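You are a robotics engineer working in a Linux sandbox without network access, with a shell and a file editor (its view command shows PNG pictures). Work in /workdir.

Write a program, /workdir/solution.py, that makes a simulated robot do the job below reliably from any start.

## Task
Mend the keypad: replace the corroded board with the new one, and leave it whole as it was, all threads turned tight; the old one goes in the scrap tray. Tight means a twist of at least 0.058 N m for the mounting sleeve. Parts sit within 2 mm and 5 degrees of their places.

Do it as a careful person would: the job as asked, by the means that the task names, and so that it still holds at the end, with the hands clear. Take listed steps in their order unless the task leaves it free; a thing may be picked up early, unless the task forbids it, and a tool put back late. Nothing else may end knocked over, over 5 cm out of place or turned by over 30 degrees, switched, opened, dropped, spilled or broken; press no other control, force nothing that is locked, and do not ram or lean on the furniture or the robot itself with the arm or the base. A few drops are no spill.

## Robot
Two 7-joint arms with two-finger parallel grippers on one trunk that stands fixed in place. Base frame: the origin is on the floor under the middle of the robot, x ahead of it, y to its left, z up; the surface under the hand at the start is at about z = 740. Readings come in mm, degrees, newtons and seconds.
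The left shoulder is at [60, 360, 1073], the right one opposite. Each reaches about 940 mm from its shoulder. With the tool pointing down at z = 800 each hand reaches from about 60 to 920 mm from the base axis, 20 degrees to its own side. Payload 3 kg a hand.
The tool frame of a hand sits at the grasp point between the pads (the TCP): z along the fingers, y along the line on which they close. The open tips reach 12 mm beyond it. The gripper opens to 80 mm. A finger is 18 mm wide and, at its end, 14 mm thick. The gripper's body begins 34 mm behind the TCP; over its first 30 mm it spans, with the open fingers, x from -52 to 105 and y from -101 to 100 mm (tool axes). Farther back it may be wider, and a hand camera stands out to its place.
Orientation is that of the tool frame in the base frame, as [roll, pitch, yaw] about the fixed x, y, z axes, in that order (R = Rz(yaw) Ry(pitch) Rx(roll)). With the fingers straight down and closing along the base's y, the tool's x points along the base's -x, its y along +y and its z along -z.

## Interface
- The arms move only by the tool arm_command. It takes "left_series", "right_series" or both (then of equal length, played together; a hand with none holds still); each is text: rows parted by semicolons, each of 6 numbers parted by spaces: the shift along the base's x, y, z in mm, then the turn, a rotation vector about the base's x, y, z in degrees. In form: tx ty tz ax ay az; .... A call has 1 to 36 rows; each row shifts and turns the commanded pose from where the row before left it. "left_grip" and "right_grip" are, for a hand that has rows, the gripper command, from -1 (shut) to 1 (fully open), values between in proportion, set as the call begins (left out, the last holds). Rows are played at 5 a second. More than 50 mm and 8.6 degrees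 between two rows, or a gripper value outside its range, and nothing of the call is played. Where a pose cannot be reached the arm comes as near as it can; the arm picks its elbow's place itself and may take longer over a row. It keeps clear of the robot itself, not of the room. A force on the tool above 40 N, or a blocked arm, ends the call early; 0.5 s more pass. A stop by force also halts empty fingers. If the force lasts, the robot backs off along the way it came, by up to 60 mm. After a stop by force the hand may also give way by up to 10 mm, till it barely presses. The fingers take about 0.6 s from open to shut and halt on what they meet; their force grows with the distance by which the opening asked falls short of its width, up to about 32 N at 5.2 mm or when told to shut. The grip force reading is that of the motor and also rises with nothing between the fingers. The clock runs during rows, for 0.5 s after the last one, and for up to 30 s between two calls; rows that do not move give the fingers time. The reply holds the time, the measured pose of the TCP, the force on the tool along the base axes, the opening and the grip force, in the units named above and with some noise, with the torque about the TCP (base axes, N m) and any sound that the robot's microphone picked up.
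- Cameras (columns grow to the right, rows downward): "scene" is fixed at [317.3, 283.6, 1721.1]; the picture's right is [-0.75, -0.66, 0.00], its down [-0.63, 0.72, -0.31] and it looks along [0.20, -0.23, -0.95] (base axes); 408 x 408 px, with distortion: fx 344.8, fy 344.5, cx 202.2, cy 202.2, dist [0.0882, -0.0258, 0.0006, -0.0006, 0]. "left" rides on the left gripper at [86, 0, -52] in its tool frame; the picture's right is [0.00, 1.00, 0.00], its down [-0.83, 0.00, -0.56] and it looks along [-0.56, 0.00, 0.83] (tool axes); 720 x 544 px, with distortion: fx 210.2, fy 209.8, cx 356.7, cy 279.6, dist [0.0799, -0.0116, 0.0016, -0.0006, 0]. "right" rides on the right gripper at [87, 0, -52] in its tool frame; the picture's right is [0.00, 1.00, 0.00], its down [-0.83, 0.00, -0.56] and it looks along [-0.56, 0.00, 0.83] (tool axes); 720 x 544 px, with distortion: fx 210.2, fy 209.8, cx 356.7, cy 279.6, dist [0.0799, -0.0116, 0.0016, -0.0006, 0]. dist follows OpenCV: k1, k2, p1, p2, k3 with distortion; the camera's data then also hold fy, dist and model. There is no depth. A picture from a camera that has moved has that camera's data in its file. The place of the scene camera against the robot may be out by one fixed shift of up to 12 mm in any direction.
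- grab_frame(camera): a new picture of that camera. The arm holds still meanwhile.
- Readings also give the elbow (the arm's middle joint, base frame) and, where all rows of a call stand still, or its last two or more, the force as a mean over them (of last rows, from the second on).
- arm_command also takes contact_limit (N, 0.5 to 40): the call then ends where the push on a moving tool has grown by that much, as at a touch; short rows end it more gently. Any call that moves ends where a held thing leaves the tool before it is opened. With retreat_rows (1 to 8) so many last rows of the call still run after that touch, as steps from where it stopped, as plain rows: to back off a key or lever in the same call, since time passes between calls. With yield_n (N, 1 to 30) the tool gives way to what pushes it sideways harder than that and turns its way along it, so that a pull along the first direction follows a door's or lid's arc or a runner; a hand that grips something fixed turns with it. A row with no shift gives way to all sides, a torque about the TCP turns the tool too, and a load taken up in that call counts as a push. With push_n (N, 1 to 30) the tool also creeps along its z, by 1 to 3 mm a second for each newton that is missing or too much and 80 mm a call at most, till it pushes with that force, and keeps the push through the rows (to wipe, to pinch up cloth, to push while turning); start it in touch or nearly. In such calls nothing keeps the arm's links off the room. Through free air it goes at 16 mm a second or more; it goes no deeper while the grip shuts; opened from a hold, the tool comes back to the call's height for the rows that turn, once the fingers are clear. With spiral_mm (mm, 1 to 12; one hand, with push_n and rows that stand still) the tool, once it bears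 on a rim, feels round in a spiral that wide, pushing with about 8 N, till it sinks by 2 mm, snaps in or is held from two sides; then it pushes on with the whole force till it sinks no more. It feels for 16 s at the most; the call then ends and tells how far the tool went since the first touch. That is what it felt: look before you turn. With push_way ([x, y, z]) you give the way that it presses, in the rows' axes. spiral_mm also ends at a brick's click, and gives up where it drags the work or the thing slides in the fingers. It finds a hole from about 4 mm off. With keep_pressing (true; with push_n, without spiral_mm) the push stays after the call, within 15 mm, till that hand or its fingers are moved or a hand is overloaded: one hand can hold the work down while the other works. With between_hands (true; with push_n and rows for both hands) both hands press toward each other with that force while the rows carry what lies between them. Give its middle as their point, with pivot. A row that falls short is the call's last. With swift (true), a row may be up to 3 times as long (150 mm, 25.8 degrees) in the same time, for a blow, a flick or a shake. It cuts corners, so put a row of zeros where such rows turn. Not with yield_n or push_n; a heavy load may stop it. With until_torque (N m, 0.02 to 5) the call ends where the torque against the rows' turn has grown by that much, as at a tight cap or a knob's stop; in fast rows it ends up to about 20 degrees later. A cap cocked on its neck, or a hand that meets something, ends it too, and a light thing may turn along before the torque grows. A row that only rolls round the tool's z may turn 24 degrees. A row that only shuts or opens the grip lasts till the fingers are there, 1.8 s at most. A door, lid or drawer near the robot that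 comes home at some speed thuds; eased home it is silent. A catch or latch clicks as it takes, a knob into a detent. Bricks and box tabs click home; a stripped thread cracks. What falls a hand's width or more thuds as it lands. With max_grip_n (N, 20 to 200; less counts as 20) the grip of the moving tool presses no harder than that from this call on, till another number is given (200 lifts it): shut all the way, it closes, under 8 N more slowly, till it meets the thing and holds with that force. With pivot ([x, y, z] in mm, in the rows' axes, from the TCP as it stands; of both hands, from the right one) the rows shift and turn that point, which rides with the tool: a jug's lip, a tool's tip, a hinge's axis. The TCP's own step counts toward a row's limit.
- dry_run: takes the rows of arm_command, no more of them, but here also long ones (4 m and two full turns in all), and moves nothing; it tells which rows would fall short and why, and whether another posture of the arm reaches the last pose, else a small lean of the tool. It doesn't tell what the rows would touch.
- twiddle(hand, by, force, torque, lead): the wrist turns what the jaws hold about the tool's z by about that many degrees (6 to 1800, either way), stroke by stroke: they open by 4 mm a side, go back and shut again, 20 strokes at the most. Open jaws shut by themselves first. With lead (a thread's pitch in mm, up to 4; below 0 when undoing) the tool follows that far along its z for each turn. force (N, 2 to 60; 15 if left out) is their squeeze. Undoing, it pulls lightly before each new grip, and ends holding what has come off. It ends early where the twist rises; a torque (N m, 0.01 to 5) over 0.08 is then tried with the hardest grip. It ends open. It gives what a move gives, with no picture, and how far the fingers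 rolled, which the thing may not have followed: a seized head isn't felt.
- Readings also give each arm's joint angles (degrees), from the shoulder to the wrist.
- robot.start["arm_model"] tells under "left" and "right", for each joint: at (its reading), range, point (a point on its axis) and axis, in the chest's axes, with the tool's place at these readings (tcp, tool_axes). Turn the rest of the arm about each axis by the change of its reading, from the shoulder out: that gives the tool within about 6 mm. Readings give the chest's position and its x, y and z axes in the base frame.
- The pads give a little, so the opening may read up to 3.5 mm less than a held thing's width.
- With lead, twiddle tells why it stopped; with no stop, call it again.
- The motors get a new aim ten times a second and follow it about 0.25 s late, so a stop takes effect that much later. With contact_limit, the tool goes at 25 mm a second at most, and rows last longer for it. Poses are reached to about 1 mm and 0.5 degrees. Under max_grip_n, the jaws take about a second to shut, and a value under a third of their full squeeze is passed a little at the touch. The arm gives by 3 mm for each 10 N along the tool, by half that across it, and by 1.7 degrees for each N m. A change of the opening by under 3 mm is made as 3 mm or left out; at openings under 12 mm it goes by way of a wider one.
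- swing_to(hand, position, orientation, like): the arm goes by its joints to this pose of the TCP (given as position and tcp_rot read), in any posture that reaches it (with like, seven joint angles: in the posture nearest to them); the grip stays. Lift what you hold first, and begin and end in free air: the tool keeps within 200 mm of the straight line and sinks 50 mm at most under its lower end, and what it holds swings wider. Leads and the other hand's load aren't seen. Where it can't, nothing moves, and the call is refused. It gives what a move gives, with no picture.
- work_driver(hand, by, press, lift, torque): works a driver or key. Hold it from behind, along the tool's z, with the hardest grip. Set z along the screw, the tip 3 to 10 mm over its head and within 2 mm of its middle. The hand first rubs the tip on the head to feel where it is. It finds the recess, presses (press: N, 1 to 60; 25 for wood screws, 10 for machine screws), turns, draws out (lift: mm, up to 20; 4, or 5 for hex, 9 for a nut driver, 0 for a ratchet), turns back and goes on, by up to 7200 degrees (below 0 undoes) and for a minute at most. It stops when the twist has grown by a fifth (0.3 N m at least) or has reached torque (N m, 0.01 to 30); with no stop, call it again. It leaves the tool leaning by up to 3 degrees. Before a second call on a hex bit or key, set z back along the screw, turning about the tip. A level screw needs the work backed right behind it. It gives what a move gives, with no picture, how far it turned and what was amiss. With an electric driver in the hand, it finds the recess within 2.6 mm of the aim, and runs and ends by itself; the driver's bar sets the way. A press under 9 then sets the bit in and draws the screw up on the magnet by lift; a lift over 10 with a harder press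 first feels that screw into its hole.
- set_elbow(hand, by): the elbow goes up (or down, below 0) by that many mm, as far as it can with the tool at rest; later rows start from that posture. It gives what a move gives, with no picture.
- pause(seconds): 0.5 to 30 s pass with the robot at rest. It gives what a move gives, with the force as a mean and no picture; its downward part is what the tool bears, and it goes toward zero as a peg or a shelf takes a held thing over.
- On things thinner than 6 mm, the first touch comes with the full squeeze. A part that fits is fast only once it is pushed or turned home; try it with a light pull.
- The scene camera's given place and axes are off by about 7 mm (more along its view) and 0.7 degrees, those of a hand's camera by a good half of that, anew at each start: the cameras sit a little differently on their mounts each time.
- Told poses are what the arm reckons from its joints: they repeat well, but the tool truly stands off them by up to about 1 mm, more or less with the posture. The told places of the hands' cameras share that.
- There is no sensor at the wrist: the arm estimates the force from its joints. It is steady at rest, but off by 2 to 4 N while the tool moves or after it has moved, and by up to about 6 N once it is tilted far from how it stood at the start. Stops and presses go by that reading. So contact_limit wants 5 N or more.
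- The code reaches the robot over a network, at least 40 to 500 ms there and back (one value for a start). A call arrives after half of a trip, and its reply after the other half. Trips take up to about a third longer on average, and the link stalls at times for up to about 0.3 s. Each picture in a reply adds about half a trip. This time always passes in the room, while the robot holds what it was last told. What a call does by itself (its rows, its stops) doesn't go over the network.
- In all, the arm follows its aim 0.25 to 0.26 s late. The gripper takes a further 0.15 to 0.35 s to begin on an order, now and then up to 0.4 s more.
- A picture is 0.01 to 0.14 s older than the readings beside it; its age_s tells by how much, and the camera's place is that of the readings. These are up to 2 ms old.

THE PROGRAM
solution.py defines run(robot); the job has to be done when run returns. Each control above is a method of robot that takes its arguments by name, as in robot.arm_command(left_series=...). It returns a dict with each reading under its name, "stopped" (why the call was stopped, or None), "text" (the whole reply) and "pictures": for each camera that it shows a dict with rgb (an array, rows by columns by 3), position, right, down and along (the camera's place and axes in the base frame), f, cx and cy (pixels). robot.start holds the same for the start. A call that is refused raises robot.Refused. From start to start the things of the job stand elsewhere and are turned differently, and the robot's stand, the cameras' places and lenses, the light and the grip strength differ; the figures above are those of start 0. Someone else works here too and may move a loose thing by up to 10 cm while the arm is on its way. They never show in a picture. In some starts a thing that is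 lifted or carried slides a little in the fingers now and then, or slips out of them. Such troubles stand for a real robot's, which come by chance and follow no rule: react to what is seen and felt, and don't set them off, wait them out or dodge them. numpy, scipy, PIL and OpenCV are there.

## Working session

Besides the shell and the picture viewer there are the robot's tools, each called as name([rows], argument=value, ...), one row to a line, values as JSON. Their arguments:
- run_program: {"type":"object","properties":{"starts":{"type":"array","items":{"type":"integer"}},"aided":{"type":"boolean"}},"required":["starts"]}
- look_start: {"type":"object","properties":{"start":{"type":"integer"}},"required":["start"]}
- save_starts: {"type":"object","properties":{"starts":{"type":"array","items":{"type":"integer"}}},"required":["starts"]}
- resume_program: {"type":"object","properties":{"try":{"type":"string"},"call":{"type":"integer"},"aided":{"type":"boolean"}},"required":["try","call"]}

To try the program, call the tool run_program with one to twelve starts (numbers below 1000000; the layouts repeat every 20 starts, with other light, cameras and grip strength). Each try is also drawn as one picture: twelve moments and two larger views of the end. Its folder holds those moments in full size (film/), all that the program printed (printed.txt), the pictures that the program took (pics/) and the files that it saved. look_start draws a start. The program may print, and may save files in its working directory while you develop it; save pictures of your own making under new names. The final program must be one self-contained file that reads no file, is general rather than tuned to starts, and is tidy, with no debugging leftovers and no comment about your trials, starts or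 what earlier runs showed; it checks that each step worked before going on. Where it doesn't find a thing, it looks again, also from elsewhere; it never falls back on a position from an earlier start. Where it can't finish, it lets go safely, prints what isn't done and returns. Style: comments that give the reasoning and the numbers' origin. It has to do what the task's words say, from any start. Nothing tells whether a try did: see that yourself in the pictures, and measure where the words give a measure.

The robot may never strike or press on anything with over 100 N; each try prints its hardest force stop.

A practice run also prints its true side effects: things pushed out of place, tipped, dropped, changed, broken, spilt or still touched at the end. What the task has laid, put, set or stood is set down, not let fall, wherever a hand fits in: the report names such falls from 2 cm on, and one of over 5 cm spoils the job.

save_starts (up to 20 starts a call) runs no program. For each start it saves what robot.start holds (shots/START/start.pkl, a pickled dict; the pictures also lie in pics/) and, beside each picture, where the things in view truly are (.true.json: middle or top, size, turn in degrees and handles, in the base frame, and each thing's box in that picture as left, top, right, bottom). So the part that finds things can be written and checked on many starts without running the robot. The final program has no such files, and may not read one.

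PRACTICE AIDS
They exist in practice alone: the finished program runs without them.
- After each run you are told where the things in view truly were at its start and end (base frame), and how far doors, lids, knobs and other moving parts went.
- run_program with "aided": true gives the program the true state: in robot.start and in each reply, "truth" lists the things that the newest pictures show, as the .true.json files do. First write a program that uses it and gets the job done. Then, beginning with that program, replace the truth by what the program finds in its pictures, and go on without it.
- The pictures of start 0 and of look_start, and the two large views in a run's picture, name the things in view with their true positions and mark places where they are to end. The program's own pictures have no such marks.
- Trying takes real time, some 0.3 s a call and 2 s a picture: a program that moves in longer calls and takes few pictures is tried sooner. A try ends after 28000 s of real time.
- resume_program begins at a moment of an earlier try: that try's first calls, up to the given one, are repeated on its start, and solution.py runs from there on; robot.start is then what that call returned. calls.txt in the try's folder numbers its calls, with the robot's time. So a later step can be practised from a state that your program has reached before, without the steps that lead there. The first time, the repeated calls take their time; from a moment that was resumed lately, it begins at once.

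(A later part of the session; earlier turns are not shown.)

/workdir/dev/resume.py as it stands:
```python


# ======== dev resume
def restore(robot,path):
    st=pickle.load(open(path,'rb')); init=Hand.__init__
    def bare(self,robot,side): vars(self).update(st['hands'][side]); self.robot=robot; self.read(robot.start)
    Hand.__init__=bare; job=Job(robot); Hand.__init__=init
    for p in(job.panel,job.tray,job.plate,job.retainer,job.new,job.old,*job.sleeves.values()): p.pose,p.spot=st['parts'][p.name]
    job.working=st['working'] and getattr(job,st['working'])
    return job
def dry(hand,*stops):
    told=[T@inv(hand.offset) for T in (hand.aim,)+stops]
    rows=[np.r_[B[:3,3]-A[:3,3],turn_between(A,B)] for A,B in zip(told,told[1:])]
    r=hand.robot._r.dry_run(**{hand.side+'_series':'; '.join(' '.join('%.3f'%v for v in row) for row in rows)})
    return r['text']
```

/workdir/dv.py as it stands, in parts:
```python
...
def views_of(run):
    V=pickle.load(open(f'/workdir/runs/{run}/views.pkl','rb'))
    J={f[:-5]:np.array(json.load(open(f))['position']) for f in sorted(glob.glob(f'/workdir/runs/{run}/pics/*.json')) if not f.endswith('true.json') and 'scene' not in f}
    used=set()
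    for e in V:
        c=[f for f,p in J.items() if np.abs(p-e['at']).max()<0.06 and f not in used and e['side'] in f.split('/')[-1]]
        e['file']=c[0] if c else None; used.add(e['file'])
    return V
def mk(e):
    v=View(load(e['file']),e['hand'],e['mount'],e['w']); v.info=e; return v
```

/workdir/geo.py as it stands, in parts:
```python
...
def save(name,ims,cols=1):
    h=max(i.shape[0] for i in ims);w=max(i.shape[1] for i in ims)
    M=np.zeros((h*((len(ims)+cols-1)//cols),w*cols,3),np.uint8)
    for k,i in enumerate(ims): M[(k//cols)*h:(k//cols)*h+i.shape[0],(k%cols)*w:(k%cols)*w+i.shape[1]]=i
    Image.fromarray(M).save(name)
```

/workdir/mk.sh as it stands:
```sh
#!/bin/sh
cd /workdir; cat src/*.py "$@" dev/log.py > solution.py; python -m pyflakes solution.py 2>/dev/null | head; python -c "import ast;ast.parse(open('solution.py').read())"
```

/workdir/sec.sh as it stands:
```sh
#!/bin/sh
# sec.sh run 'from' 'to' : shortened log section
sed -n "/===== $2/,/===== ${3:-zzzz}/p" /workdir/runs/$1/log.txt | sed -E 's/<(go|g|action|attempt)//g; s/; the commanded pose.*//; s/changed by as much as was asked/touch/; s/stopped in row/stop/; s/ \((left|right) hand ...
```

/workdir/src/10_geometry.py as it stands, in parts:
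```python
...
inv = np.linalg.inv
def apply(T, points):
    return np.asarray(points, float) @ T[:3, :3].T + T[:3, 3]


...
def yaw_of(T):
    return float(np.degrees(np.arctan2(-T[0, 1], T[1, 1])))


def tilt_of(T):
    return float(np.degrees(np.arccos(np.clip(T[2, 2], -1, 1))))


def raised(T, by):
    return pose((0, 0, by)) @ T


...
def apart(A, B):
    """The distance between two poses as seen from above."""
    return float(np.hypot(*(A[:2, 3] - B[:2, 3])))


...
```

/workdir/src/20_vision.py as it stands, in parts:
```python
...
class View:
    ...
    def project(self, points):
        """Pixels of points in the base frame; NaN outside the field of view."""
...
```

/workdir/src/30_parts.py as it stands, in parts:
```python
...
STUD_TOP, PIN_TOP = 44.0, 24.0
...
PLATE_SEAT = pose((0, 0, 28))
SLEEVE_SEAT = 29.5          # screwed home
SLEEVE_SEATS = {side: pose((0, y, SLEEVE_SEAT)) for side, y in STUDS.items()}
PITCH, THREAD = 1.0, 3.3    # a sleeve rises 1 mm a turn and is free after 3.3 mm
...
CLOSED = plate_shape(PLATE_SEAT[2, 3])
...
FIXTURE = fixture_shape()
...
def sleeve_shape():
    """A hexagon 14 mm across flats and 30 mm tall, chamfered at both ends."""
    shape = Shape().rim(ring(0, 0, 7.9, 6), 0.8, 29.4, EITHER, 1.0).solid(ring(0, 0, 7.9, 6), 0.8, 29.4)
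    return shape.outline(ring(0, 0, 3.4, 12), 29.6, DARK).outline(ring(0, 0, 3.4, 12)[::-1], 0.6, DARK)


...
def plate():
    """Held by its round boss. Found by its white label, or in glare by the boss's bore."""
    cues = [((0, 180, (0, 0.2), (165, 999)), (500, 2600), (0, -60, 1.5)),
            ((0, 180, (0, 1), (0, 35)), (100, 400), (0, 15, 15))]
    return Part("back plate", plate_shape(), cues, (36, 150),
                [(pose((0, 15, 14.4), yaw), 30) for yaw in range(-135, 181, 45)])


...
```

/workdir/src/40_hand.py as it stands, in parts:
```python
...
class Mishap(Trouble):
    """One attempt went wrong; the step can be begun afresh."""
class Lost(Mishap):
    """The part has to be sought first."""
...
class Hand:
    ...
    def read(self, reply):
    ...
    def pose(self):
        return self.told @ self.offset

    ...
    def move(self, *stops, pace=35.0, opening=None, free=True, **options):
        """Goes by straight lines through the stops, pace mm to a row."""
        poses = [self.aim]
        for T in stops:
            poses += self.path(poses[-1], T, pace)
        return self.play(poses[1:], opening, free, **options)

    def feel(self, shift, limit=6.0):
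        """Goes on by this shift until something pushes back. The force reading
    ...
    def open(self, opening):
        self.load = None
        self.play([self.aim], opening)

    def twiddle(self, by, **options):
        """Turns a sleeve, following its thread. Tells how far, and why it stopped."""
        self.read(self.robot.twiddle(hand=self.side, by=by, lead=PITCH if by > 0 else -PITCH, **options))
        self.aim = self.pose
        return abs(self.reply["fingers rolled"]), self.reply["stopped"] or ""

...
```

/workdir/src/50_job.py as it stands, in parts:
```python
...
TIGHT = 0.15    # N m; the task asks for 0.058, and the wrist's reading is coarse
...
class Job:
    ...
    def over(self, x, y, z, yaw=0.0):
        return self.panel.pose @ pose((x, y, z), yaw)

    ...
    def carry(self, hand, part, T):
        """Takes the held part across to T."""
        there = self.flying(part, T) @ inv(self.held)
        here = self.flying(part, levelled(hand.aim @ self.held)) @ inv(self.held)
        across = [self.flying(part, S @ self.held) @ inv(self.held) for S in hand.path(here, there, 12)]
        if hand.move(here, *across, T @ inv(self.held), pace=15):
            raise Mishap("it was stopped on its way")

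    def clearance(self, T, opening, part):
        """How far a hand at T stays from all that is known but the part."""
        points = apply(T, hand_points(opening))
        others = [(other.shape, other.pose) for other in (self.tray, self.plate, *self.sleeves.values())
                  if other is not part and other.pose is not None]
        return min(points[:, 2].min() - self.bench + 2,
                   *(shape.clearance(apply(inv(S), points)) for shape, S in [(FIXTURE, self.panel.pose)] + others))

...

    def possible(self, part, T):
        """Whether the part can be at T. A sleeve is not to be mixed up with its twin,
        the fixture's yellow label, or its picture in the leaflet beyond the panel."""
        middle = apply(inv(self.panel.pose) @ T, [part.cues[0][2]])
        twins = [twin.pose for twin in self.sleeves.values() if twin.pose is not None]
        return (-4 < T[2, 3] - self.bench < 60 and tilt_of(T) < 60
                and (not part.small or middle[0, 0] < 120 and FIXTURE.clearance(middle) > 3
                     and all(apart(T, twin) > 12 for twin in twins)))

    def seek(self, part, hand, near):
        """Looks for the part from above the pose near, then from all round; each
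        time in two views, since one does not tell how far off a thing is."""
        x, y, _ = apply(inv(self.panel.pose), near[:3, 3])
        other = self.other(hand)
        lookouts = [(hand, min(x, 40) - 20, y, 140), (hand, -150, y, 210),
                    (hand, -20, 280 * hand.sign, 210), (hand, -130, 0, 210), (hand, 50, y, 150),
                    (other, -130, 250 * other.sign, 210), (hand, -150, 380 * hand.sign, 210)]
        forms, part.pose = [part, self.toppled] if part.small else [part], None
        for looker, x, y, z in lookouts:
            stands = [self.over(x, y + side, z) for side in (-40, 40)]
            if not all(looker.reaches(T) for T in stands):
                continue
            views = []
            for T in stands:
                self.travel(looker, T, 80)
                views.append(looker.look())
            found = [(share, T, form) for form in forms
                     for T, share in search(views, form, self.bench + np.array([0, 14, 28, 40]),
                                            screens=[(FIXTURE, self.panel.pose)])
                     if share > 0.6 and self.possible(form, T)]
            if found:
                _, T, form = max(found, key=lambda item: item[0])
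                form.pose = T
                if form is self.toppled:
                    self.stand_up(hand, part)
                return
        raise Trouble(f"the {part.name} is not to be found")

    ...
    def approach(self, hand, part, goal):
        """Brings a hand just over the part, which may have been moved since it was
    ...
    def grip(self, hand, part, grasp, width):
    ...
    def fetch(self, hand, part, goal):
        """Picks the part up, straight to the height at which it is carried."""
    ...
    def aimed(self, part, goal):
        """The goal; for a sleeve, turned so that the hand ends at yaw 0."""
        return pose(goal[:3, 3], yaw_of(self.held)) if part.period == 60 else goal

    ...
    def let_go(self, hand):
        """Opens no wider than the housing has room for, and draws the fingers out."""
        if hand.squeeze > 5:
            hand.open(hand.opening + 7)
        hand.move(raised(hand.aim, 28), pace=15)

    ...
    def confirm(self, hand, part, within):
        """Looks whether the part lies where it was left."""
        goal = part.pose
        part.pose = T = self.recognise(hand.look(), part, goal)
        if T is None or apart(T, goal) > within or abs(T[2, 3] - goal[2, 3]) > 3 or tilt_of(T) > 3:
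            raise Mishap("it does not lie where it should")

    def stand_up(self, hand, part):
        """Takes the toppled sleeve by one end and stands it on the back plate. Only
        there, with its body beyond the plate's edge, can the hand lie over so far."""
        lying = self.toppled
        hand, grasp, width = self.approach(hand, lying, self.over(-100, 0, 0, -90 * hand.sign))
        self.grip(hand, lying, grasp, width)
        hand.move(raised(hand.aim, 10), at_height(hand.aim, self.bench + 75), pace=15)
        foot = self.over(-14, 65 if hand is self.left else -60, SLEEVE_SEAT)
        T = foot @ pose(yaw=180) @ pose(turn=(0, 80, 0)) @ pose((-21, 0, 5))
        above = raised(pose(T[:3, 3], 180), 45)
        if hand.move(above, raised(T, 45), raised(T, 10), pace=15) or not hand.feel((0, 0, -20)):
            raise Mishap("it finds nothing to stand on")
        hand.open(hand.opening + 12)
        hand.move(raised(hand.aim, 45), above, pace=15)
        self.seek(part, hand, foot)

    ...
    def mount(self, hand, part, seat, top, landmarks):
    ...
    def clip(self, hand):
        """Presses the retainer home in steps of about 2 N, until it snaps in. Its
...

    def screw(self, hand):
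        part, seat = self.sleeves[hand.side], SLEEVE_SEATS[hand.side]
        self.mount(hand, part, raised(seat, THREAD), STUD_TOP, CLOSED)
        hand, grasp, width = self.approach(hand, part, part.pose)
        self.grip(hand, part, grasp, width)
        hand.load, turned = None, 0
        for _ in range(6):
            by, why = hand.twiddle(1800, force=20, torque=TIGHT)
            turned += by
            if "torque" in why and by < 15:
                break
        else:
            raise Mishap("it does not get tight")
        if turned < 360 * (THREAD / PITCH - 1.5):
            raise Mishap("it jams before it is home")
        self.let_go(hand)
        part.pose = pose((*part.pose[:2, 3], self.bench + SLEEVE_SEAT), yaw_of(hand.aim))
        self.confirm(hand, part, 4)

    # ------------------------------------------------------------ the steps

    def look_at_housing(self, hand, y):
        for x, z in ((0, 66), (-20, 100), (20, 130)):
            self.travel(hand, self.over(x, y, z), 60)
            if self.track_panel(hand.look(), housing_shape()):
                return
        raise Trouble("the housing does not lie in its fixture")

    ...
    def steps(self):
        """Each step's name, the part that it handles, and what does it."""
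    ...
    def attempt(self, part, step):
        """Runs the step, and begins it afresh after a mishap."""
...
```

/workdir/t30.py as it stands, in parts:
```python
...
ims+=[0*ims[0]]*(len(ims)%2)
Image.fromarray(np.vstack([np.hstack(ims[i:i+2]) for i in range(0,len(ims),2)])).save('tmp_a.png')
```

```bash
cd /workdir && W=280 ./sec.sh 021_start0 'drop right' | grep -E '##|=====|stand_up' | grep -v reserve | head -60
```

```text
===== drop right -120 -20 25 0
   ## recognise right sleeve exp [553.44  29.45 739.64] y1.61 t[0. 0.] got [553.4   29.54 739.83] y2.90 t[0. 0.] q0.87 T([554.0,30.0,755.0],180.0,0)
   ## hold right sleeve was [ -0.16   0.   -20.58] y-0.00 t[0. 0.] now [ -0.53   0.07 -20.13] y-0.18 t[-0.4 -0.2] true-est [ 1.3  0.4 -0.5] yaw -2 tilt 0
   ## DROPPED ([539.0,85.0,747.0],183.0,90)
   ## search right sleeve 20 in 2s [551.88 247.9  739.15] y61.40 t[1.  1.4] q0.98 | [ 919.85 -173.26  740.26] y44.65 t[-0.1 -4.9] q0.61 | [546.94 239.29 747.45] y0.42 t[-1.3 -2.7] q0.61 T ([552.0,249.0,755.0],0.0,0)
   ## search toppled sleeve 63 in 6s [ 851.84 -142.63  768.28] y158.36 t[ 9.6 -3.7] q0.99 | [ 848.78 -141.13  769.52] y-14.23 t[12.1 -1.5] q0.95 | [ 821.45 -129.68  779.34] y158.94 t[12.2 -4.6] q0.95 T ([539.0,85.0,747.0],183.0,90)
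22 t329 move<travel<approach<stand_up r r2 {'grip': -0.47} [532.4,83.6,827.4] y2.3 w 20.8 g 0.1 F [-2.3,-0.4,-0.5] J [38,6,44] 
23 t331 move<travel<approach<stand_up r r10 {'contact_limit': 12} [532.5,84.1,780.2] y2.3 w 20.8 g 0.1 F [-1.7,-0.2,-0.4] J [38,5,45] 
24 look 5 approach<stand_up<seek r
   ## recognise toppled sleeve exp [538.86  83.27 739.31] y2.25 t[0.2 0. ] got [539.31  83.73 739.5 ] y2.65 t[-0. -0.] q0.96 T([539.0,85.0,747.0],183.0,90)
25 t333 move<settlerip<stand_up r r1  [533.4,83.6,764.2] y2.8 w 20.8 g 0.1 F [-0.4,-0.8,0.0] J [38,5,44] 
26 t334 move<settlerip<stand_up r r1  [532.1,83.8,764.3] y2.8 w 20.8 g 0.1 F [-1.2,-0.6,-0.2] J [38,5,44] 
27 t334 move<settlerip<stand_up r r1  [532.6,84.5,764.2] y2.3 w 20.8 g 0.0 F [-1.3,-0.4,0.0] J [38,5,45] 
28 t335 move<settlerip<stand_up r r1  [533.3,83.7,764.3] y2.3 w 20.8 g 0.0 F [-1.6,0.1,-0.2] J [38,5,45] 
29 t337 move<feelrip<stand_up r r5 {'contact_limit': 7} [533.2,83.5,752.1] y2.8 w 20.8 g 0.1 F [-0.6,-1.0,0.3] J [38,5,44] 
30 t338 shutrip<stand_up<seek r r1 {'max_grip_n': 200,'grip': -1.0} [533.1,83.5,752.1] y2.8 w 14.8 g 32.1 F [-0.6,-1.1,-0.1] J [38,5,44] 
31 t340 move<stand_up<seek r r5  [533.5,83.4,814.2] y2.8 w 14.8 g 32.0 F [-1.2,-0.8,-1.2] J [38,6,44] 
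32 t348 move<stand_up<seek r r36  [629.4,39.0,813.1] y179.9 w 14.8 g 31.9 F [-0.6,-1.7,-1.2] J [44,0,-21] 
33 t349 move<stand_up<seek r r1  [629.5,38.9,801.2] y-180.0 w 14.8 g 32.2 F [-0.2,-0.3,0.3] J [44,0,-20] 
34 t350 move<feel<stand_up<seek r r7 {'contact_limit': 6.0} [629.4,39.0,791.9] y-180.0 w 14.8 g 32.5 F [-0.7,-1.6,0.4] J [44,0,-20] ["stop 5: touch
35 t352 open<stand_up<seek r r1 {'grip': -0.33} [629.4,39.0,791.9] y-180.0 w 26.8 g 0.0 F [-0.6,-1.4,0.2] J [44,0,-20] 
36 t355 move<stand_up<seek r r14  [628.7,39.5,835.8] y-179.9 w 26.8 g 0.1 F [-0.8,0.4,-0.6] J [8,33,-127] 
37 t360 move<travel<seek<stand_up r r23 {'grip': 1.0} [611.2,-0.2,879.5] y-0.3 w 79.6 g 0.1 F [-1.2,0.7,-1.2] J [30,3,35] 
38 look 6 seek<stand_up<seek r
39 t362 move<travel<seek<stand_up r r3 {'grip': 1.0} [610.0,79.5,879.2] y0.0 w 79.6 g 0.2 F [-0.3,-0.1,0.2] J [36,4,40] 
40 look 7 seek<stand_up<seek r
   ## search right sleeve 20 in 2s [630.71  38.2  768.42] y33.39 t[1.5 0.4] q0.93 | [641.12  42.77 749.45] y39.43 t[ 3.3 -0.9] q0.71 | [624.96  42.56 778.61] y29.48 t[-3.5 -2.8] q0.58 T ([632.0,39.0,784.0],32.0,180)
   ## search toppled sleeve 60 in 5s [593.13 102.13 738.68] y90.85 t[ 0.1 -1. ] q0.86 | [660.02  45.42 737.15] y96.23 t[-0.  0.] q0.70 | [647.89  35.58 754.29] y85.16 t[0.6 7.4] q0.62 T ([632.0,39.0,784.0],32.0,180)
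   ## recognise right sleeve exp [630.71  38.2  768.42] y33.39 t[1.5 0.4] got [631.2   38.67 768.67] y33.19 t[0. 0.] q0.92 T([632.0,39.0,784.0],32.0,180)
   ## hold right sleeve was [ -0.24   0.   -20.53] y-0.00 t[0. 0.] now [ -0.76   0.01 -19.  ] y-0.11 t[-0.3 -0.1] true-est [ 1.   0.2 -0.1] yaw -1 tilt 180
   ## hold right sleeve was [ -0.76   0.01 -19.  ] y-0.11 t[-0.3 -0.1] now [ -0.96  -0.08 -18.75] y-0.22 t[-0.6 -0. ] true-est [ 1.5  0.2 -1.2] yaw 0 tilt 180
   ## recognise right sleeve exp [553.04  29.9  739.45] y-0.11 t[ 0. -0.] got [553.56  30.47 739.63] y-0.58 t[ 0. -0.] q0.88 T([554.0,31.0,755.0],0.0,180)
===== drop left -120 200 25 60
   ## recognise left sleeve exp [555.77 249.66 739.62] y1.33 t[0. 0.] got [554.79 249.68 739.79] y1.72 t[0. 0.] q0.83 T([552.0,249.0,755.0],0.0,0)
   ## hold left sleeve was [  0.17   0.   -20.32] y-0.00 t[0. 0.] now [ -1.09  -0.05 -18.81] y0.05 t[ 0.1 -0.1] true-est [-0.6 -0.7 -1.1] yaw -0 tilt 0
   ## DROPPED ([536.0,310.0,747.0],59.0,90)
   ## search left sleeve 35 in 3s [557.47  29.36 738.27] y0.25 t[ 2.2 -4.3] q0.88 | [555.34  33.61 742.18] y51.89 t[ 0.3 -1.5] q0.80 | [809.98 692.96 752.82] y45.66 t[6.6 3.6] q0.56 T ([554.0,31.0,755.0],0.0,180)
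   ## search toppled sleeve 96 in 8s [535.82 310.04 741.5 ] y58.41 t[0.9 1.6] q0.88 | [601.28  90.18 737.95] y47.33 t[-4.7 -5.3] q0.76 | [554.74 125.53 778.55] y95.23 t[ 0.7 -5. ] q0.68 T ([536.0,310.0,747.0],59.0,90)
82 t433 move<travel<approach<stand_up l r8 {'grip': -0.47} [534.1,305.0,827.2] y58.6 w 20.8 g 0.1 F [-0.2,0.3,0.5] J [27,-18,53] 
83 t436 move<travel<approach<stand_up l r10 {'contact_limit': 12} [534.1,305.0,781.0] y58.5 w 20.8 g 0.0 F [-0.5,0.6,2.3] J [23,-14,48] 
84 look 17 approach<stand_up<seek l
   ## recognise toppled sleeve exp [535.82 310.04 741.5 ] y58.41 t[0.9 1.6] got [536.67 310.59 741.53] y59.23 t[-0. -0.] q0.96 T([536.0,310.0,747.0],59.0,90)
85 t437 move<settlerip<stand_up l r1  [533.2,303.7,766.4] y58.9 w 20.8 g 0.1 F [-0.5,-0.7,-0.5] J [24,-14,50] 
86 t438 move<settlerip<stand_up l r1  [534.0,304.5,766.3] y59.5 w 20.8 g 0.0 F [-0.4,-0.4,-0.1] J [24,-14,50] 
87 t439 move<settlerip<stand_up l r1  [534.0,304.4,766.3] y59.5 w 20.8 g 0.0 F [-0.4,-0.4,-0.1] J [24,-14,50] 
88 t440 move<settlerip<stand_up l r1  [534.0,304.4,766.4] y58.9 w 20.8 g 0.0 F [-1.1,0.2,1.3] J [24,-14,50] 
89 t442 move<feelrip<stand_up l r5 {'contact_limit': 7} [533.3,305.2,753.4] y59.0 w 20.8 g 0.1 F [-1.6,0.2,0.6] J [23,-12,49] 
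90 t443 shutrip<stand_up<seek l r1 {'max_grip_n': 200,'grip': -1.0} [532.7,304.5,753.6] y59.0 w 14.8 g 32.2 F [-0.5,0.9,0.7] J [23,-12,49] 
91 t445 move<stand_up<seek l r5  [533.4,305.1,814.4] y59.0 w 14.8 g 31.2 F [-0.3,0.0,-1.2] J [28,-19,54] 
92 t453 move<stand_up<seek l r36  [629.1,164.7,836.8] y-180.0 w 14.8 g 32.0 F [-1.0,-0.9,-1.5] J [31,-14,-27] 
93 t455 move<stand_up<seek l r8  [628.9,164.9,802.3] y179.1 w 14.8 g 31.8 F [0.8,-2.1,-1.0] J [34,-7,-3] 
94 t457 move<feel<stand_up<seek l r7 {'contact_limit': 6.0} [629.0,165.5,794.4] y178.9 w 14.8 g 32.6 F [2.5,-1.9,-0.3] J [33,-7,-3] ["stop 5: touch
95 t458 open<stand_up<seek l r1 {'grip': -0.33} [629.0,165.5,794.3] y178.9 w 26.8 g 0.0 F [2.5,-2.0,-0.8] J [33,-7,-3] 
96 t462 move<stand_up<seek l r14  [630.4,164.6,835.2] y179.7 w 26.8 g 0.1 F [0.4,-1.1,-0.7] J [-14,34,-142] 
97 t468 move<travel<seek<stand_up l r23 {'grip': 1.0} [609.0,123.9,878.8] y0.1 w 80.1 g 0.1 F [-0.2,0.1,-0.7] J [19,4,25] 
98 look 18 seek<stand_up<seek l
99 t469 move<travel<seek<stand_up l r3 {'grip': 1.0} [609.2,203.8,879.3] y-0.2 w 80.1 g 0.1 F [-0.9,-1.3,0.8] J [13,3,16] 
100 look 19 seek<stand_up<seek l
   ## search left sleeve 19 in 2s [631.36 165.95 770.17] y28.86 t[-0.  -0.1] q0.99 | [555.76  31.26 740.29] y5.27 t[ 0.2 -1.1] q0.82 | [631.71 165.67 757.73] y31.77 t[0.1 0.4] q0.71 T ([630.0,166.0,784.0],150.0,180)
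   ## search toppled sleeve 54 in 5s [935.62 708.46 738.67] y162.28 t[-5.7  1.9] q0.60 | [935.71 707.87 738.93] y9.20 t[3.4 0.7] q0.59 | [600.28 101.68 739.73] y104.40 t[-0.7  2.7] q0.59 T ([630.0,166.0,784.0],150.0,180)
```

```bash
cd /workdir && tail -2 runs/021_start0/calls.txt | cut -c1-150; cat > dev/x6.py <<'E'


def run(robot):
    job=restore(robot,'/workdir/runs/014_start0/state_70.pkl')
    job.plate.pose=job.panel.pose@PLATE_SEAT
    for h in (job.left,job.right): h.aim=h.pose
    job.working=job.left
    job.sleeves['left'].pose=pose((553,249,739.6),0); job.sleeves['right'].pose=pose((554,31,739.6),0)
    name,part,step=job.steps()[9]
    step()
E
./mk.sh dev/trace.py dev/resume.py dev/x6.py
cat > t32.py <<'E'
from dv import *
V=views_of('021_start0'); ims=[]
sh=sleeve_shape()
for k,e in enumerate(V):
    if any(t in e['tag'] for t in('approach','confirm')):
        v=mk(e); c=[t for t in e['truth'] if 'sleeve' in t['name'] and 'centre' in t]
        t=min(c,key=lambda t:np.linalg.norm(np.array(t['centre'])-e['hand'][:3,3]))
        p=v.project(np.array([t['centre']]))[0].astype(int)
        im=np.clip(255*(np.maximum(v.image[p[1]-45:p[1]+45,p[0]-35:p[0]+35],0)/255)**0.6,0,255).astype(np.uint8)
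        im=cv2.resize(im,None,fx=4,fy=4,interpolation=cv2.INTER_CUBIC); cv2.putText(im,'%d tilt %d'%(k,t['tilt']),(4,16),0,0.6,(255,255,0),1); ims.append(im)
ims+=[0*ims[0]]*(-len(ims)%5)
Image.fromarray(np.vstack([np.hstack(ims[i:i+5]) for i in range(0,len(ims),5)])).save('tmp_a.png')
E
python t32.py
```

```text
186 494.9 s arm_command
187 495.0 s grab_frame
```

View /workdir/tmp_a.png

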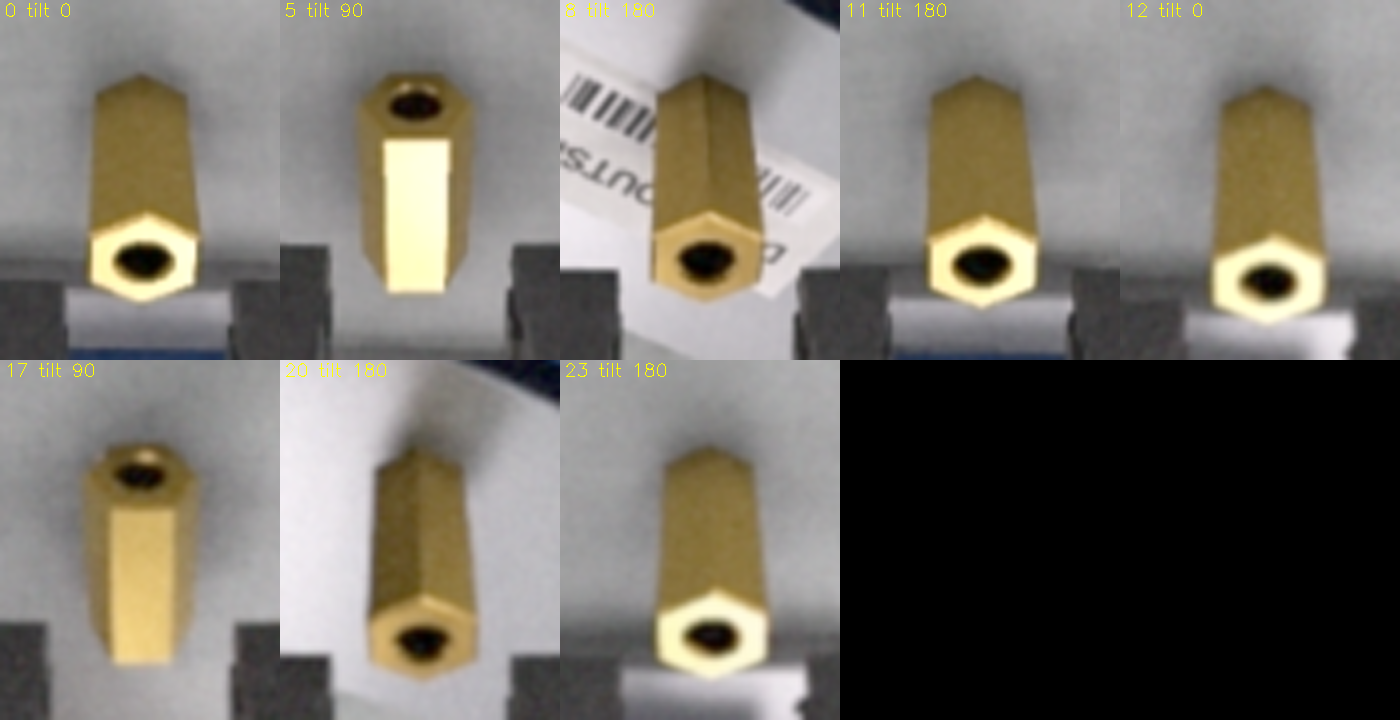

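resume_program(try="021_start0", call=187, aided=true)

```text
start 0: the program ran to its end; ended at 516 s after 20 calls; force stops 0; side effects: none; picture: runs/022_start0/film.png
truly, at the start (base frame, mm): new board middle [510.0, -223.0, 753.0], turned -160.0 degrees; panel back plate middle [645.0, 100.0, 776.0], turned -90.0 degrees; mounting sleeve middle [645.0, 212.0, 784.0], turned -90.0 degrees; mounting sleeve middle [645.0, -32.0, 784.0], turned -90.0 degrees; scrap tray top [635.0, 390.0, 743.0], turned -90.0 degrees; spares rest middle [530.0, -155.0, 746.0], turned -60.0 degrees; keypad leaflet middle [857.0, 2.0, 873.0], turned -93.0 degrees; scrap tray middle [635.0, 390.0, 754.0], turned -90.0 degrees; returned keypad panel middle [645.0, 100.0, 766.0], turned -90.0 degrees
truly, at the end (base frame, mm): new board middle [510.0, -223.0, 753.0], turned -160.0 degrees; panel back plate middle [645.0, 101.0, 776.0], turned -90.0 degrees; mounting sleeve middle [645.0, 213.0, 784.0], turned 30.0 degrees; mounting sleeve middle [554.0, 31.0, 755.0], turned -90.0 degrees; scrap tray top [635.0, 390.0, 743.0], turned -90.0 degrees; returned keypad panel middle [645.0, 101.0, 766.0], turned -90.0 degrees; scrap tray middle [635.0, 390.0, 754.0], turned -90.0 degrees; spares rest middle [530.0, -155.0, 746.0], turned -60.0 degrees; keypad leaflet middle [857.0, 2.0, 873.0], turned -93.0 degrees
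^^^^^^^^^^^^
  File "solution.py", line 1131, in confirm
    raise Mishap("it does not lie where it should")
<run_path>.Mishap: it does not lie where it should
```

```bash
cd /workdir && W=300 ./sec.sh 022_start0 'screw the left' | tail -22
```

```text
Traceback (most recent call last):
  File "solution.py",line 1478,in run
    try: _run(_Spy(robot))
         ~~~~^^^^^^^^^^^^^
  File "solution.py",line 1432,in run
    step()
    ~~~~^^
  File "solution.py",line 1396,in go
    return step()
  File "solution.py",line 1313,in <lambda>
    ("screw the left sleeve tight",sleeves["left"],lambda: self.screw(left)),
                                                             ~~~~~~~~~~^^^^^^
  File "solution.py",line 1245,in screw
    self.mount(hand,part,raised(seat,THREAD),STUD_TOP,CLOSED)
    ~~~~~~~~~~^^^^^^^^^^^^^^^^^^^^^^^^^^^^^^^^^^^^^^^^^^^^^^^^^^^^
  File "solution.py",line 1173,in mount
    self.confirm(hand,part,2.5)
    ~~~~~~~~~~~~^^^^^^^^^^^^^^^^^
  File "solution.py",line 1131,in confirm
    raise Mishap("it does not lie where it should")
<run_path>.Mishap: it does not lie where it should
```

```bash
cd /workdir && W=300 ./sec.sh 022_start0 'screw the left' | head -26
```

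```text
===== screw the left sleeve tight 0
1 t496 move<travel<approach<fetch l r1 {'grip': -0.5} [552.0,248.5,789.1] y0.0 w 20.8 g 0.0 F [-0.3,0.7,-0.3] J [9,3,15] 
2 t497 move<travel<approach<fetch l r1 {'contact_limit': 12} [551.8,248.5,788.0] y0.0 w 20.8 g 0.0 F [0.1,0.5,0.8] J [9,3,15] 
3 look 0 approach<fetch<mount<screw l
   ## recognise left sleeve exp [553.  249.  739.6] y-0.00 t[0. 0.] got [555.45 249.66 739.78] y0.66 t[ 0. -0.] q0.85 T([553.0,249.0,755.0],120.0,180)
4 t498 move<settlerip<fetch l r1  [554.9,249.3,773.6] y0.5 w 20.8 g 0.1 F [-0.4,0.4,1.0] J [9,3,15] 
5 t499 move<settlerip<fetch l r1  [554.5,249.4,773.5] y0.5 w 20.8 g 0.0 F [-0.8,1.3,0.4] J [9,3,15] 
6 t501 move<feelrip<fetch l r5 {'contact_limit': 7} [554.3,248.8,760.7] y0.5 w 20.8 g 0.1 F [0.2,-0.1,0.4] J [10,3,15] 
7 t502 shutrip<fetch<mount l r1 {'max_grip_n': 200,'grip': -1.0} [554.2,248.9,760.4] y0.5 w 13.8 g 31.9 F [0.0,0.0,0.2] J [10,3,15] 
8 t504 move<feel<fetch<mount l r6 {'contact_limit': 15} [553.2,249.1,778.1] y0.5 w 13.8 g 32.1 F [1.2,-0.5,-1.3] J [9,3,15] 
9 t505 move<fetch<mount<screw l r2  [554.0,248.7,803.8] y0.5 w 13.8 g 31.7 F [-0.8,0.3,-1.3] J [9,3,15] 
10 look 1 check_hold<_check_hold<fetch<mount l
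   ## hold left sleeve was [  0.31   0.   -20.62] y-0.00 t[0. 0.] now [ -1.28  -0.03 -19.31] y0.03 t[-0.1 -0.2] true-est [-1.6 -0.2 -0.5] yaw -1 tilt 180
11 t508 move<carry<insert<mount l r11  [644.3,211.6,814.5] y0.0 w 13.8 g 31.6 F [-1.5,0.6,0.3] J [10,4,16] 
12 look 2 check_hold<_check_hold<insert<mount l
   ## hold left sleeve was [ -1.28  -0.03 -19.31] y0.03 t[-0.1 -0.2] now [ -1.79   0.03 -18.97] y0.05 t[-0.3 -0.4] true-est [-0.4 -0.1 -1.5] yaw -0 tilt 180
   ## track_panel True [646.23 101.15 740.2 ] y0.47 t[0. 0.] q0.84
13 t509 move<settle<insert<mount l r1  [645.8,212.8,805.9] y0.0 w 13.8 g 31.8 F [-1.3,0.2,-0.2] J [10,4,16] 
14 t510 move<settle<insert<mount l r1  [646.9,212.6,805.9] y0.0 w 13.8 g 32.0 F [-0.4,0.0,-1.4] J [10,4,16] 
15 t511 move<settle<insert<mount l r1  [646.8,212.5,806.1] y0.0 w 13.8 g 31.6 F [-0.4,-0.3,-1.3] J [10,4,16] 
16 t512 move<settle<insert<mount l r1  [646.8,212.5,806.0] y0.0 w 13.8 g 32.0 F [-0.4,-0.3,-1.3] J [10,4,16] 
17 t514 move<feel<insert<mount l r7 {'contact_limit': 6.0} [646.0,212.7,789.6] y0.0 w 13.8 g 31.8 F [0.3,-1.6,4.4] J [11,3,16] 
18 t515 open<let_go<mount<screw l r1 {'grip': -0.48} [645.9,212.6,788.5] y0.0 w 20.8 g 0.0 F [0.1,-0.2,2.0] J [11,3,16] 
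19 t516 move<let_go<mount<screw l r2  [645.4,212.8,816.4] y0.0 w 20.8 g 0.0 F [-0.5,1.6,-1.8] J [11,3,16] 
20 look 3 confirm<mount<screw l
   ## recognise left sleeve exp [645.32 213.14 773.  ] y0.05 t[0. 0.] got [645.98 212.78 769.86] y-3.83 t[ 0. -0.] q0.89 T([645.0,213.0,784.0],120.0,180)
```

```bash
cd /workdir && tail -1 runs/022_start0/calls.txt | cut -c1-150; cat > dev/x6.py <<'E'


def run(robot):
    job=restore(robot,'/workdir/runs/014_start0/state_70.pkl')
    job.plate.pose=job.panel.pose@PLATE_SEAT
    for h in (job.left,job.right): h.aim=h.pose
    job.working=hand=job.left; part=job.sleeves['left']
    part.pose=pose((646,212.8,769.8),-3.8)
    hand,grasp,width=job.approach(hand,part,part.pose); job.grip(hand,part,grasp,width); hand.load=None
    for _ in range(2): print(hand.twiddle(1800,force=20,torque=TIGHT),hand.place)
E
./mk.sh dev/trace.py dev/resume.py dev/x6.py; grep -h -A6 'move<feel<insert' runs/017_start3[35]/log.txt | grep -E 'feel<insert|recognise (left|right) sl' | cut -c1-200 | tail -12
```

```text
207 516.0 s grab_frame
221 t468 move<feel<insert<mount l r8 {'contact_limit': 6.0} [545.3, 116.2, 782.4] y0.1 w 29.8 g 37.6 F [0.2, 1.5, -2.5] J [-14, 38, 57] ["stopped in row 8 (left hand): changed by as much as was asked;
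239 t487 move<feel<insert<mount l r7 {'contact_limit': 6.0} [545.5, 212.9, 793.7] y-0.2 w 13.8 g 36.6 F [0.0, 0.1, -0.2] J [-26, 38, 46] ["stopped in row 7 (left hand): changed by as much as was asked
   ## recognise left sleeve exp [545.48 212.78 772.79] y0.06 t[0. 0.] got [545.54 212.83 772.8 ] y2.53 t[0. 0.] q0.90 T[]
271 t604 move<feel<insert<mount r r7 {'contact_limit': 6.0} [544.6, -31.2, 808.3] y0.0 w 13.1 g 37.3 F [-5.0, -1.8, 0.4] J [20, 14, 43] ["stopped in row 7 (right hand): changed by as much as was asked
   ## recognise right sleeve exp [544.59 -30.75 772.74] y-0.03 t[ 0. -0.] got [544.86 -31.05 772.8 ] y-2.67 t[ 0. -0.] q0.92 T[]
196 t428 move<feel<insert<mount r r6 {'contact_limit': 6.0} [545.5, 79.9, 769.7] y0.0 w 21.3 g 28.1 F [0.6, -0.7, -0.8] J [36, 6, 47] ["stopped in row 6 (right hand): changed by as much as was asked; 
216 t450 move<feel<insert<mount r r6 {'contact_limit': 6.0} [543.5, 105.1, 778.7] y90.2 w 21.3 g 28.0 F [0.5, -0.9, -1.1] J [25, 21, -31] ["stopped in row 5 (right hand): changed by as much as was ask
249 t502 move<feel<insert<mount l r8 {'contact_limit': 6.0} [544.4, 165.9, 782.0] y0.3 w 29.7 g 27.8 F [-0.1, 0.8, -3.9] J [-13, 30, 48] ["stopped in row 8 (left hand): changed by as much as was asked
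269 t522 move<feel<insert<mount l r7 {'contact_limit': 6.0} [545.4, 262.9, 793.5] y0.1 w 14.0 g 28.2 F [-0.9, 2.1, 3.4] J [-24, 31, 36] ["stopped in row 7 (left hand): changed by as much as was asked;
   ## recognise left sleeve exp [544.34 262.76 773.19] y0.08 t[0. 0.] got [544.79 262.9  773.1 ] y-0.33 t[0. 0.] q0.90 T[]
300 t635 move<feel<insert<mount r r7 {'contact_limit': 6.0} [545.4, 18.1, 793.6] y-0.1 w 14.0 g 28.1 F [-0.8, -0.2, -0.9] J [23, 15, 49] ["stopped in row 7 (right hand): changed by as much as was aske
   ## recognise right sleeve exp [545.31  19.62 773.08] y0.07 t[0. 0.] got [546.26  19.23 772.98] y3.46 t[-0. -0.] q0.86 T[]
```

resume_program(try="022_start0", call=207, aided=true)

```text
start 0: the program ran to its end; ended at 645 s after 8 calls; force stops 0; side effects: none; picture: runs/023_start0/film.png
truly, at the start (base frame, mm): new board middle [510.0, -223.0, 753.0], turned -160.0 degrees; panel back plate middle [645.0, 100.0, 776.0], turned -90.0 degrees; mounting sleeve middle [645.0, 212.0, 784.0], turned -90.0 degrees; mounting sleeve middle [645.0, -32.0, 784.0], turned -90.0 degrees; scrap tray top [635.0, 390.0, 743.0], turned -90.0 degrees; spares rest middle [530.0, -155.0, 746.0], turned -60.0 degrees; keypad leaflet middle [857.0, 2.0, 873.0], turned -93.0 degrees; scrap tray middle [635.0, 390.0, 754.0], turned -90.0 degrees; returned keypad panel middle [645.0, 100.0, 766.0], turned -90.0 degrees
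truly, at the end (base frame, mm): new board middle [510.0, -223.0, 753.0], turned -160.0 degrees; panel back plate middle [645.0, 100.0, 776.0], turned -90.0 degrees; mounting sleeve middle [645.0, 213.0, 784.0], turned 151.0 degrees; mounting sleeve middle [554.0, 31.0, 755.0], turned -90.0 degrees; scrap tray top [635.0, 390.0, 743.0], turned -90.0 degrees; returned keypad panel middle [644.0, 100.0, 766.0], turned -90.0 degrees; scrap tray middle [635.0, 390.0, 754.0], turned -90.0 degrees; spares rest middle [530.0, -155.0, 746.0], turned -60.0 degrees; keypad leaflet middle [857.0, 2.0, 873.0], turned -93.0 degrees
(1140.0, '') [642.28 214.68 787.29]
(900.0, '') [643.38 213.39 783.98]
```

```bash
cd /workdir && for r in runs/017_start*; do sed -n '/===== screw the left/,$p' $r/log.txt | grep -E '=====|twiddle<screw' | sed -E "s/.*fingers rolled: ([-0-9.]+)'.*stopped: ([^']{0,22}).*/\1(\2)/; s/.*fingers rolled: ([-0-9.]+)'.*/\1/; s/=====.*/|/" | tr '\n' ' ' | cut -c1-220; echo; done
```

```text
| 1092.0(the twist at the wrist) 1.0(the twist at the wrist) | 1000.0 88.0(the twist at the wrist) 2.0(the twist at the wrist) 

| 1077.0(the twist at the wrist) 0.0(the twist at the wrist) | 1000.0 87.0(the twist at the wrist) 60.0(the twist at the wrist) 1.0(the twist at the wrist) 

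| 1076.0(the twist at the wrist) 2.0(the twist at the wrist) | 990.0 87.0(the twist at the wrist) 1.0(the twist at the wrist) 


| 1077.0(the twist at the wrist) 2.0(the twist at the wrist) | 1010.0 64.0(the twist at the wrist) 1.0(the twist at the wrist) 

| 1076.0(the twist at the wrist) 1.0(the twist at the wrist) | 1000.0 88.0(the twist at the wrist) 2.0(the twist at the wrist) 


| 1092.0(the twist at the wrist) 1.0(the twist at the wrist) | 990.0 88.0(the twist at the wrist) 1.0(the twist at the wrist) 

| 1086.0(the twist at the wrist) 2.0(the twist at the wrist) | 1010.0 64.0(the twist at the wrist) 1.0(the twist at the wrist) 

| 961.0 134.0(the twist at the wrist) 1.0(the twist at the wrist) | 990.0 87.0(the twist at the wrist) 2.0(the twist at the wrist) 

| 1075.0(the twist at the wrist) 1.0(the twist at the wrist) | 1010.0 64.0(the twist at the wrist) 1.0(the twist at the wrist) 

| 1076.0(the twist at the wrist) 1.0(the twist at the wrist) | 1011.0 64.0(the twist at the wrist) 2.0(the twist at the wrist) 
```

```bash
cd /workdir && python - <<'E'
p='src/50_job.py'; s=open(p).read()
a=s.index("    def screw(self, hand):"); b=s.index("    # ------------------------------------------------------------ the steps")
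s=s[:a]+'''    def screw(self, hand):
        part, seat = self.sleeves[hand.side], SLEEVE_SEATS[hand.side]
        self.mount(hand, part, raised(seat, THREAD), STUD_TOP, CLOSED)
        hand, grasp, width = self.approach(hand, part, part.pose)
        self.grip(hand, part, grasp, width)
        hand.load, turns, tight = None, 0, False
        for _ in range(6):
            by, why = hand.twiddle(1800, force=20, torque=TIGHT)
            turns += by / 360
            # Tight is what meets the torque again at once in a fresh grip.
            tight = "torque" in why and by < 15
            if tight or turns > THREAD / PITCH + 1.5 and not why:
                break
        self.let_go(hand)
        part.pose = pose((*part.pose[:2, 3], self.bench + SLEEVE_SEAT), yaw_of(hand.aim))
        if not tight and not why:
            self.lay_down(hand, part)
            raise Lost("it spins without taking the thread, so it goes on by its other end")
        if not tight or turns < THREAD / PITCH - 1.5:
            raise Mishap("it jams before it is home")
        self.confirm(hand, part, 4)

'''+s[b:]
s=s.replace('''    def stand_up(self, hand, part):''','''    def lay_down(self, hand, part):
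        """A sleeve's ends look alike, but only one is threaded. It is let go on the
        bench beyond its tipping point (28 degrees), with its foot toward the robot:
        that is the end which stand_up takes and turns uppermost."""
        hand = self.fetch(hand, part, part.spot)
        self.carry(hand, part, raised(self.aimed(part, part.spot), 25))
        hand.move(hand.aim @ pose(turn=(0, 40, 0)))
        hand.feel((0, 0, -36))
        hand.open(30)

    def stand_up(self, hand, part):''')
s=s.replace('''        if T is None or apart(T, goal) > within or abs(T[2, 3] - goal[2, 3]) > 3 or tilt_of(T) > 3:''',
'''        depth = 5 if part.small else 3      # a sleeve that is upside down slides 3 mm lower
        if T is None or apart(T, goal) > within or abs(T[2, 3] - goal[2, 3]) > depth or tilt_of(T) > 3:''')
a=s.index("    def possible(self, part, T):"); b=s.index("    def seek(self, part, hand, near):")
s=s[:a]+'''    def possible(self, part, T):
        """Whether the part can lie at T. A sleeve is not to be mixed up with its twin,
        the fixture's yellow label, or its picture in the leaflet beyond the panel."""
        height, top = T[2, 3] - self.bench, 60
        if part.small:
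            middle = apply(inv(self.panel.pose) @ T, [part.cues[0][2]])
            twins = [twin.pose for twin in self.sleeves.values() if twin.pose is not None]
            if middle[0, 0] > 120 or FIXTURE.clearance(middle) < 3 or any(apart(T, twin) < 12 for twin in twins):
                return False
            top = 48 if FIXTURE.clearance(middle * (1, 1, 0)) < 5 else 16
        return -4 < height < top and tilt_of(T) < 60

'''+s[b:]
open(p,'w').write(s)
E
cat > dev/x6.py <<'E'


def run(robot):
    job=restore(robot,'/workdir/runs/014_start0/state_70.pkl')
    job.plate.pose=job.panel.pose@PLATE_SEAT
    for h in (job.left,job.right): h.aim=h.pose
    job.working=job.left
    job.sleeves['left'].pose=pose((553,249,739.6),0); job.sleeves['right'].pose=pose((554,31,739.6),0)
    job.sleeves['left'].spot=job.over(-185,160,0); job.sleeves['right'].spot=job.over(-185,90,0)
    for name,part,step in job.steps()[9:]: job.attempt(part,step)
E
./mk.sh dev/trace.py dev/resume.py dev/x6.py
```

```text
(no output)
```

resume_program(try="021_start0", call=187, aided=true)

```text
start 0: the program ran to its end; ended at 1352 s after 261 calls; force stops 0; side effects: none; picture: runs/024_start0/film.png
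truly, at the start (base frame, mm): new board middle [510.0, -223.0, 753.0], turned -160.0 degrees; panel back plate middle [645.0, 100.0, 776.0], turned -90.0 degrees; mounting sleeve middle [645.0, 212.0, 784.0], turned -90.0 degrees; mounting sleeve middle [645.0, -32.0, 784.0], turned -90.0 degrees; scrap tray top [635.0, 390.0, 743.0], turned -90.0 degrees; spares rest middle [530.0, -155.0, 746.0], turned -60.0 degrees; keypad leaflet middle [857.0, 2.0, 873.0], turned -93.0 degrees; scrap tray middle [635.0, 390.0, 754.0], turned -90.0 degrees; returned keypad panel middle [645.0, 100.0, 766.0], turned -90.0 degrees
truly, at the end (base frame, mm): new board middle [510.0, -223.0, 753.0], turned -160.0 degrees; panel back plate middle [644.0, 100.0, 776.0], turned -90.0 degrees; mounting sleeve middle [645.0, 212.0, 784.0], turned -109.0 degrees; mounting sleeve middle [645.0, -32.0, 784.0], turned 133.0 degrees; scrap tray top [635.0, 390.0, 743.0], turned -90.0 degrees; returned keypad panel middle [645.0, 100.0, 766.0], turned -90.0 degrees; spares rest middle [530.0, -155.0, 746.0], turned -60.0 degrees; keypad leaflet middle [857.0, 2.0, 873.0], turned -93.0 degrees; scrap tray middle [635.0, 390.0, 754.0], turned -90.0 degrees
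left sleeve: it spins without taking the thread, so it goes on by its other end
right sleeve: it does not lie where it should
right sleeve: it does not lie where it should
right sleeve: it spins without taking the thread, so it goes on by its other end
```

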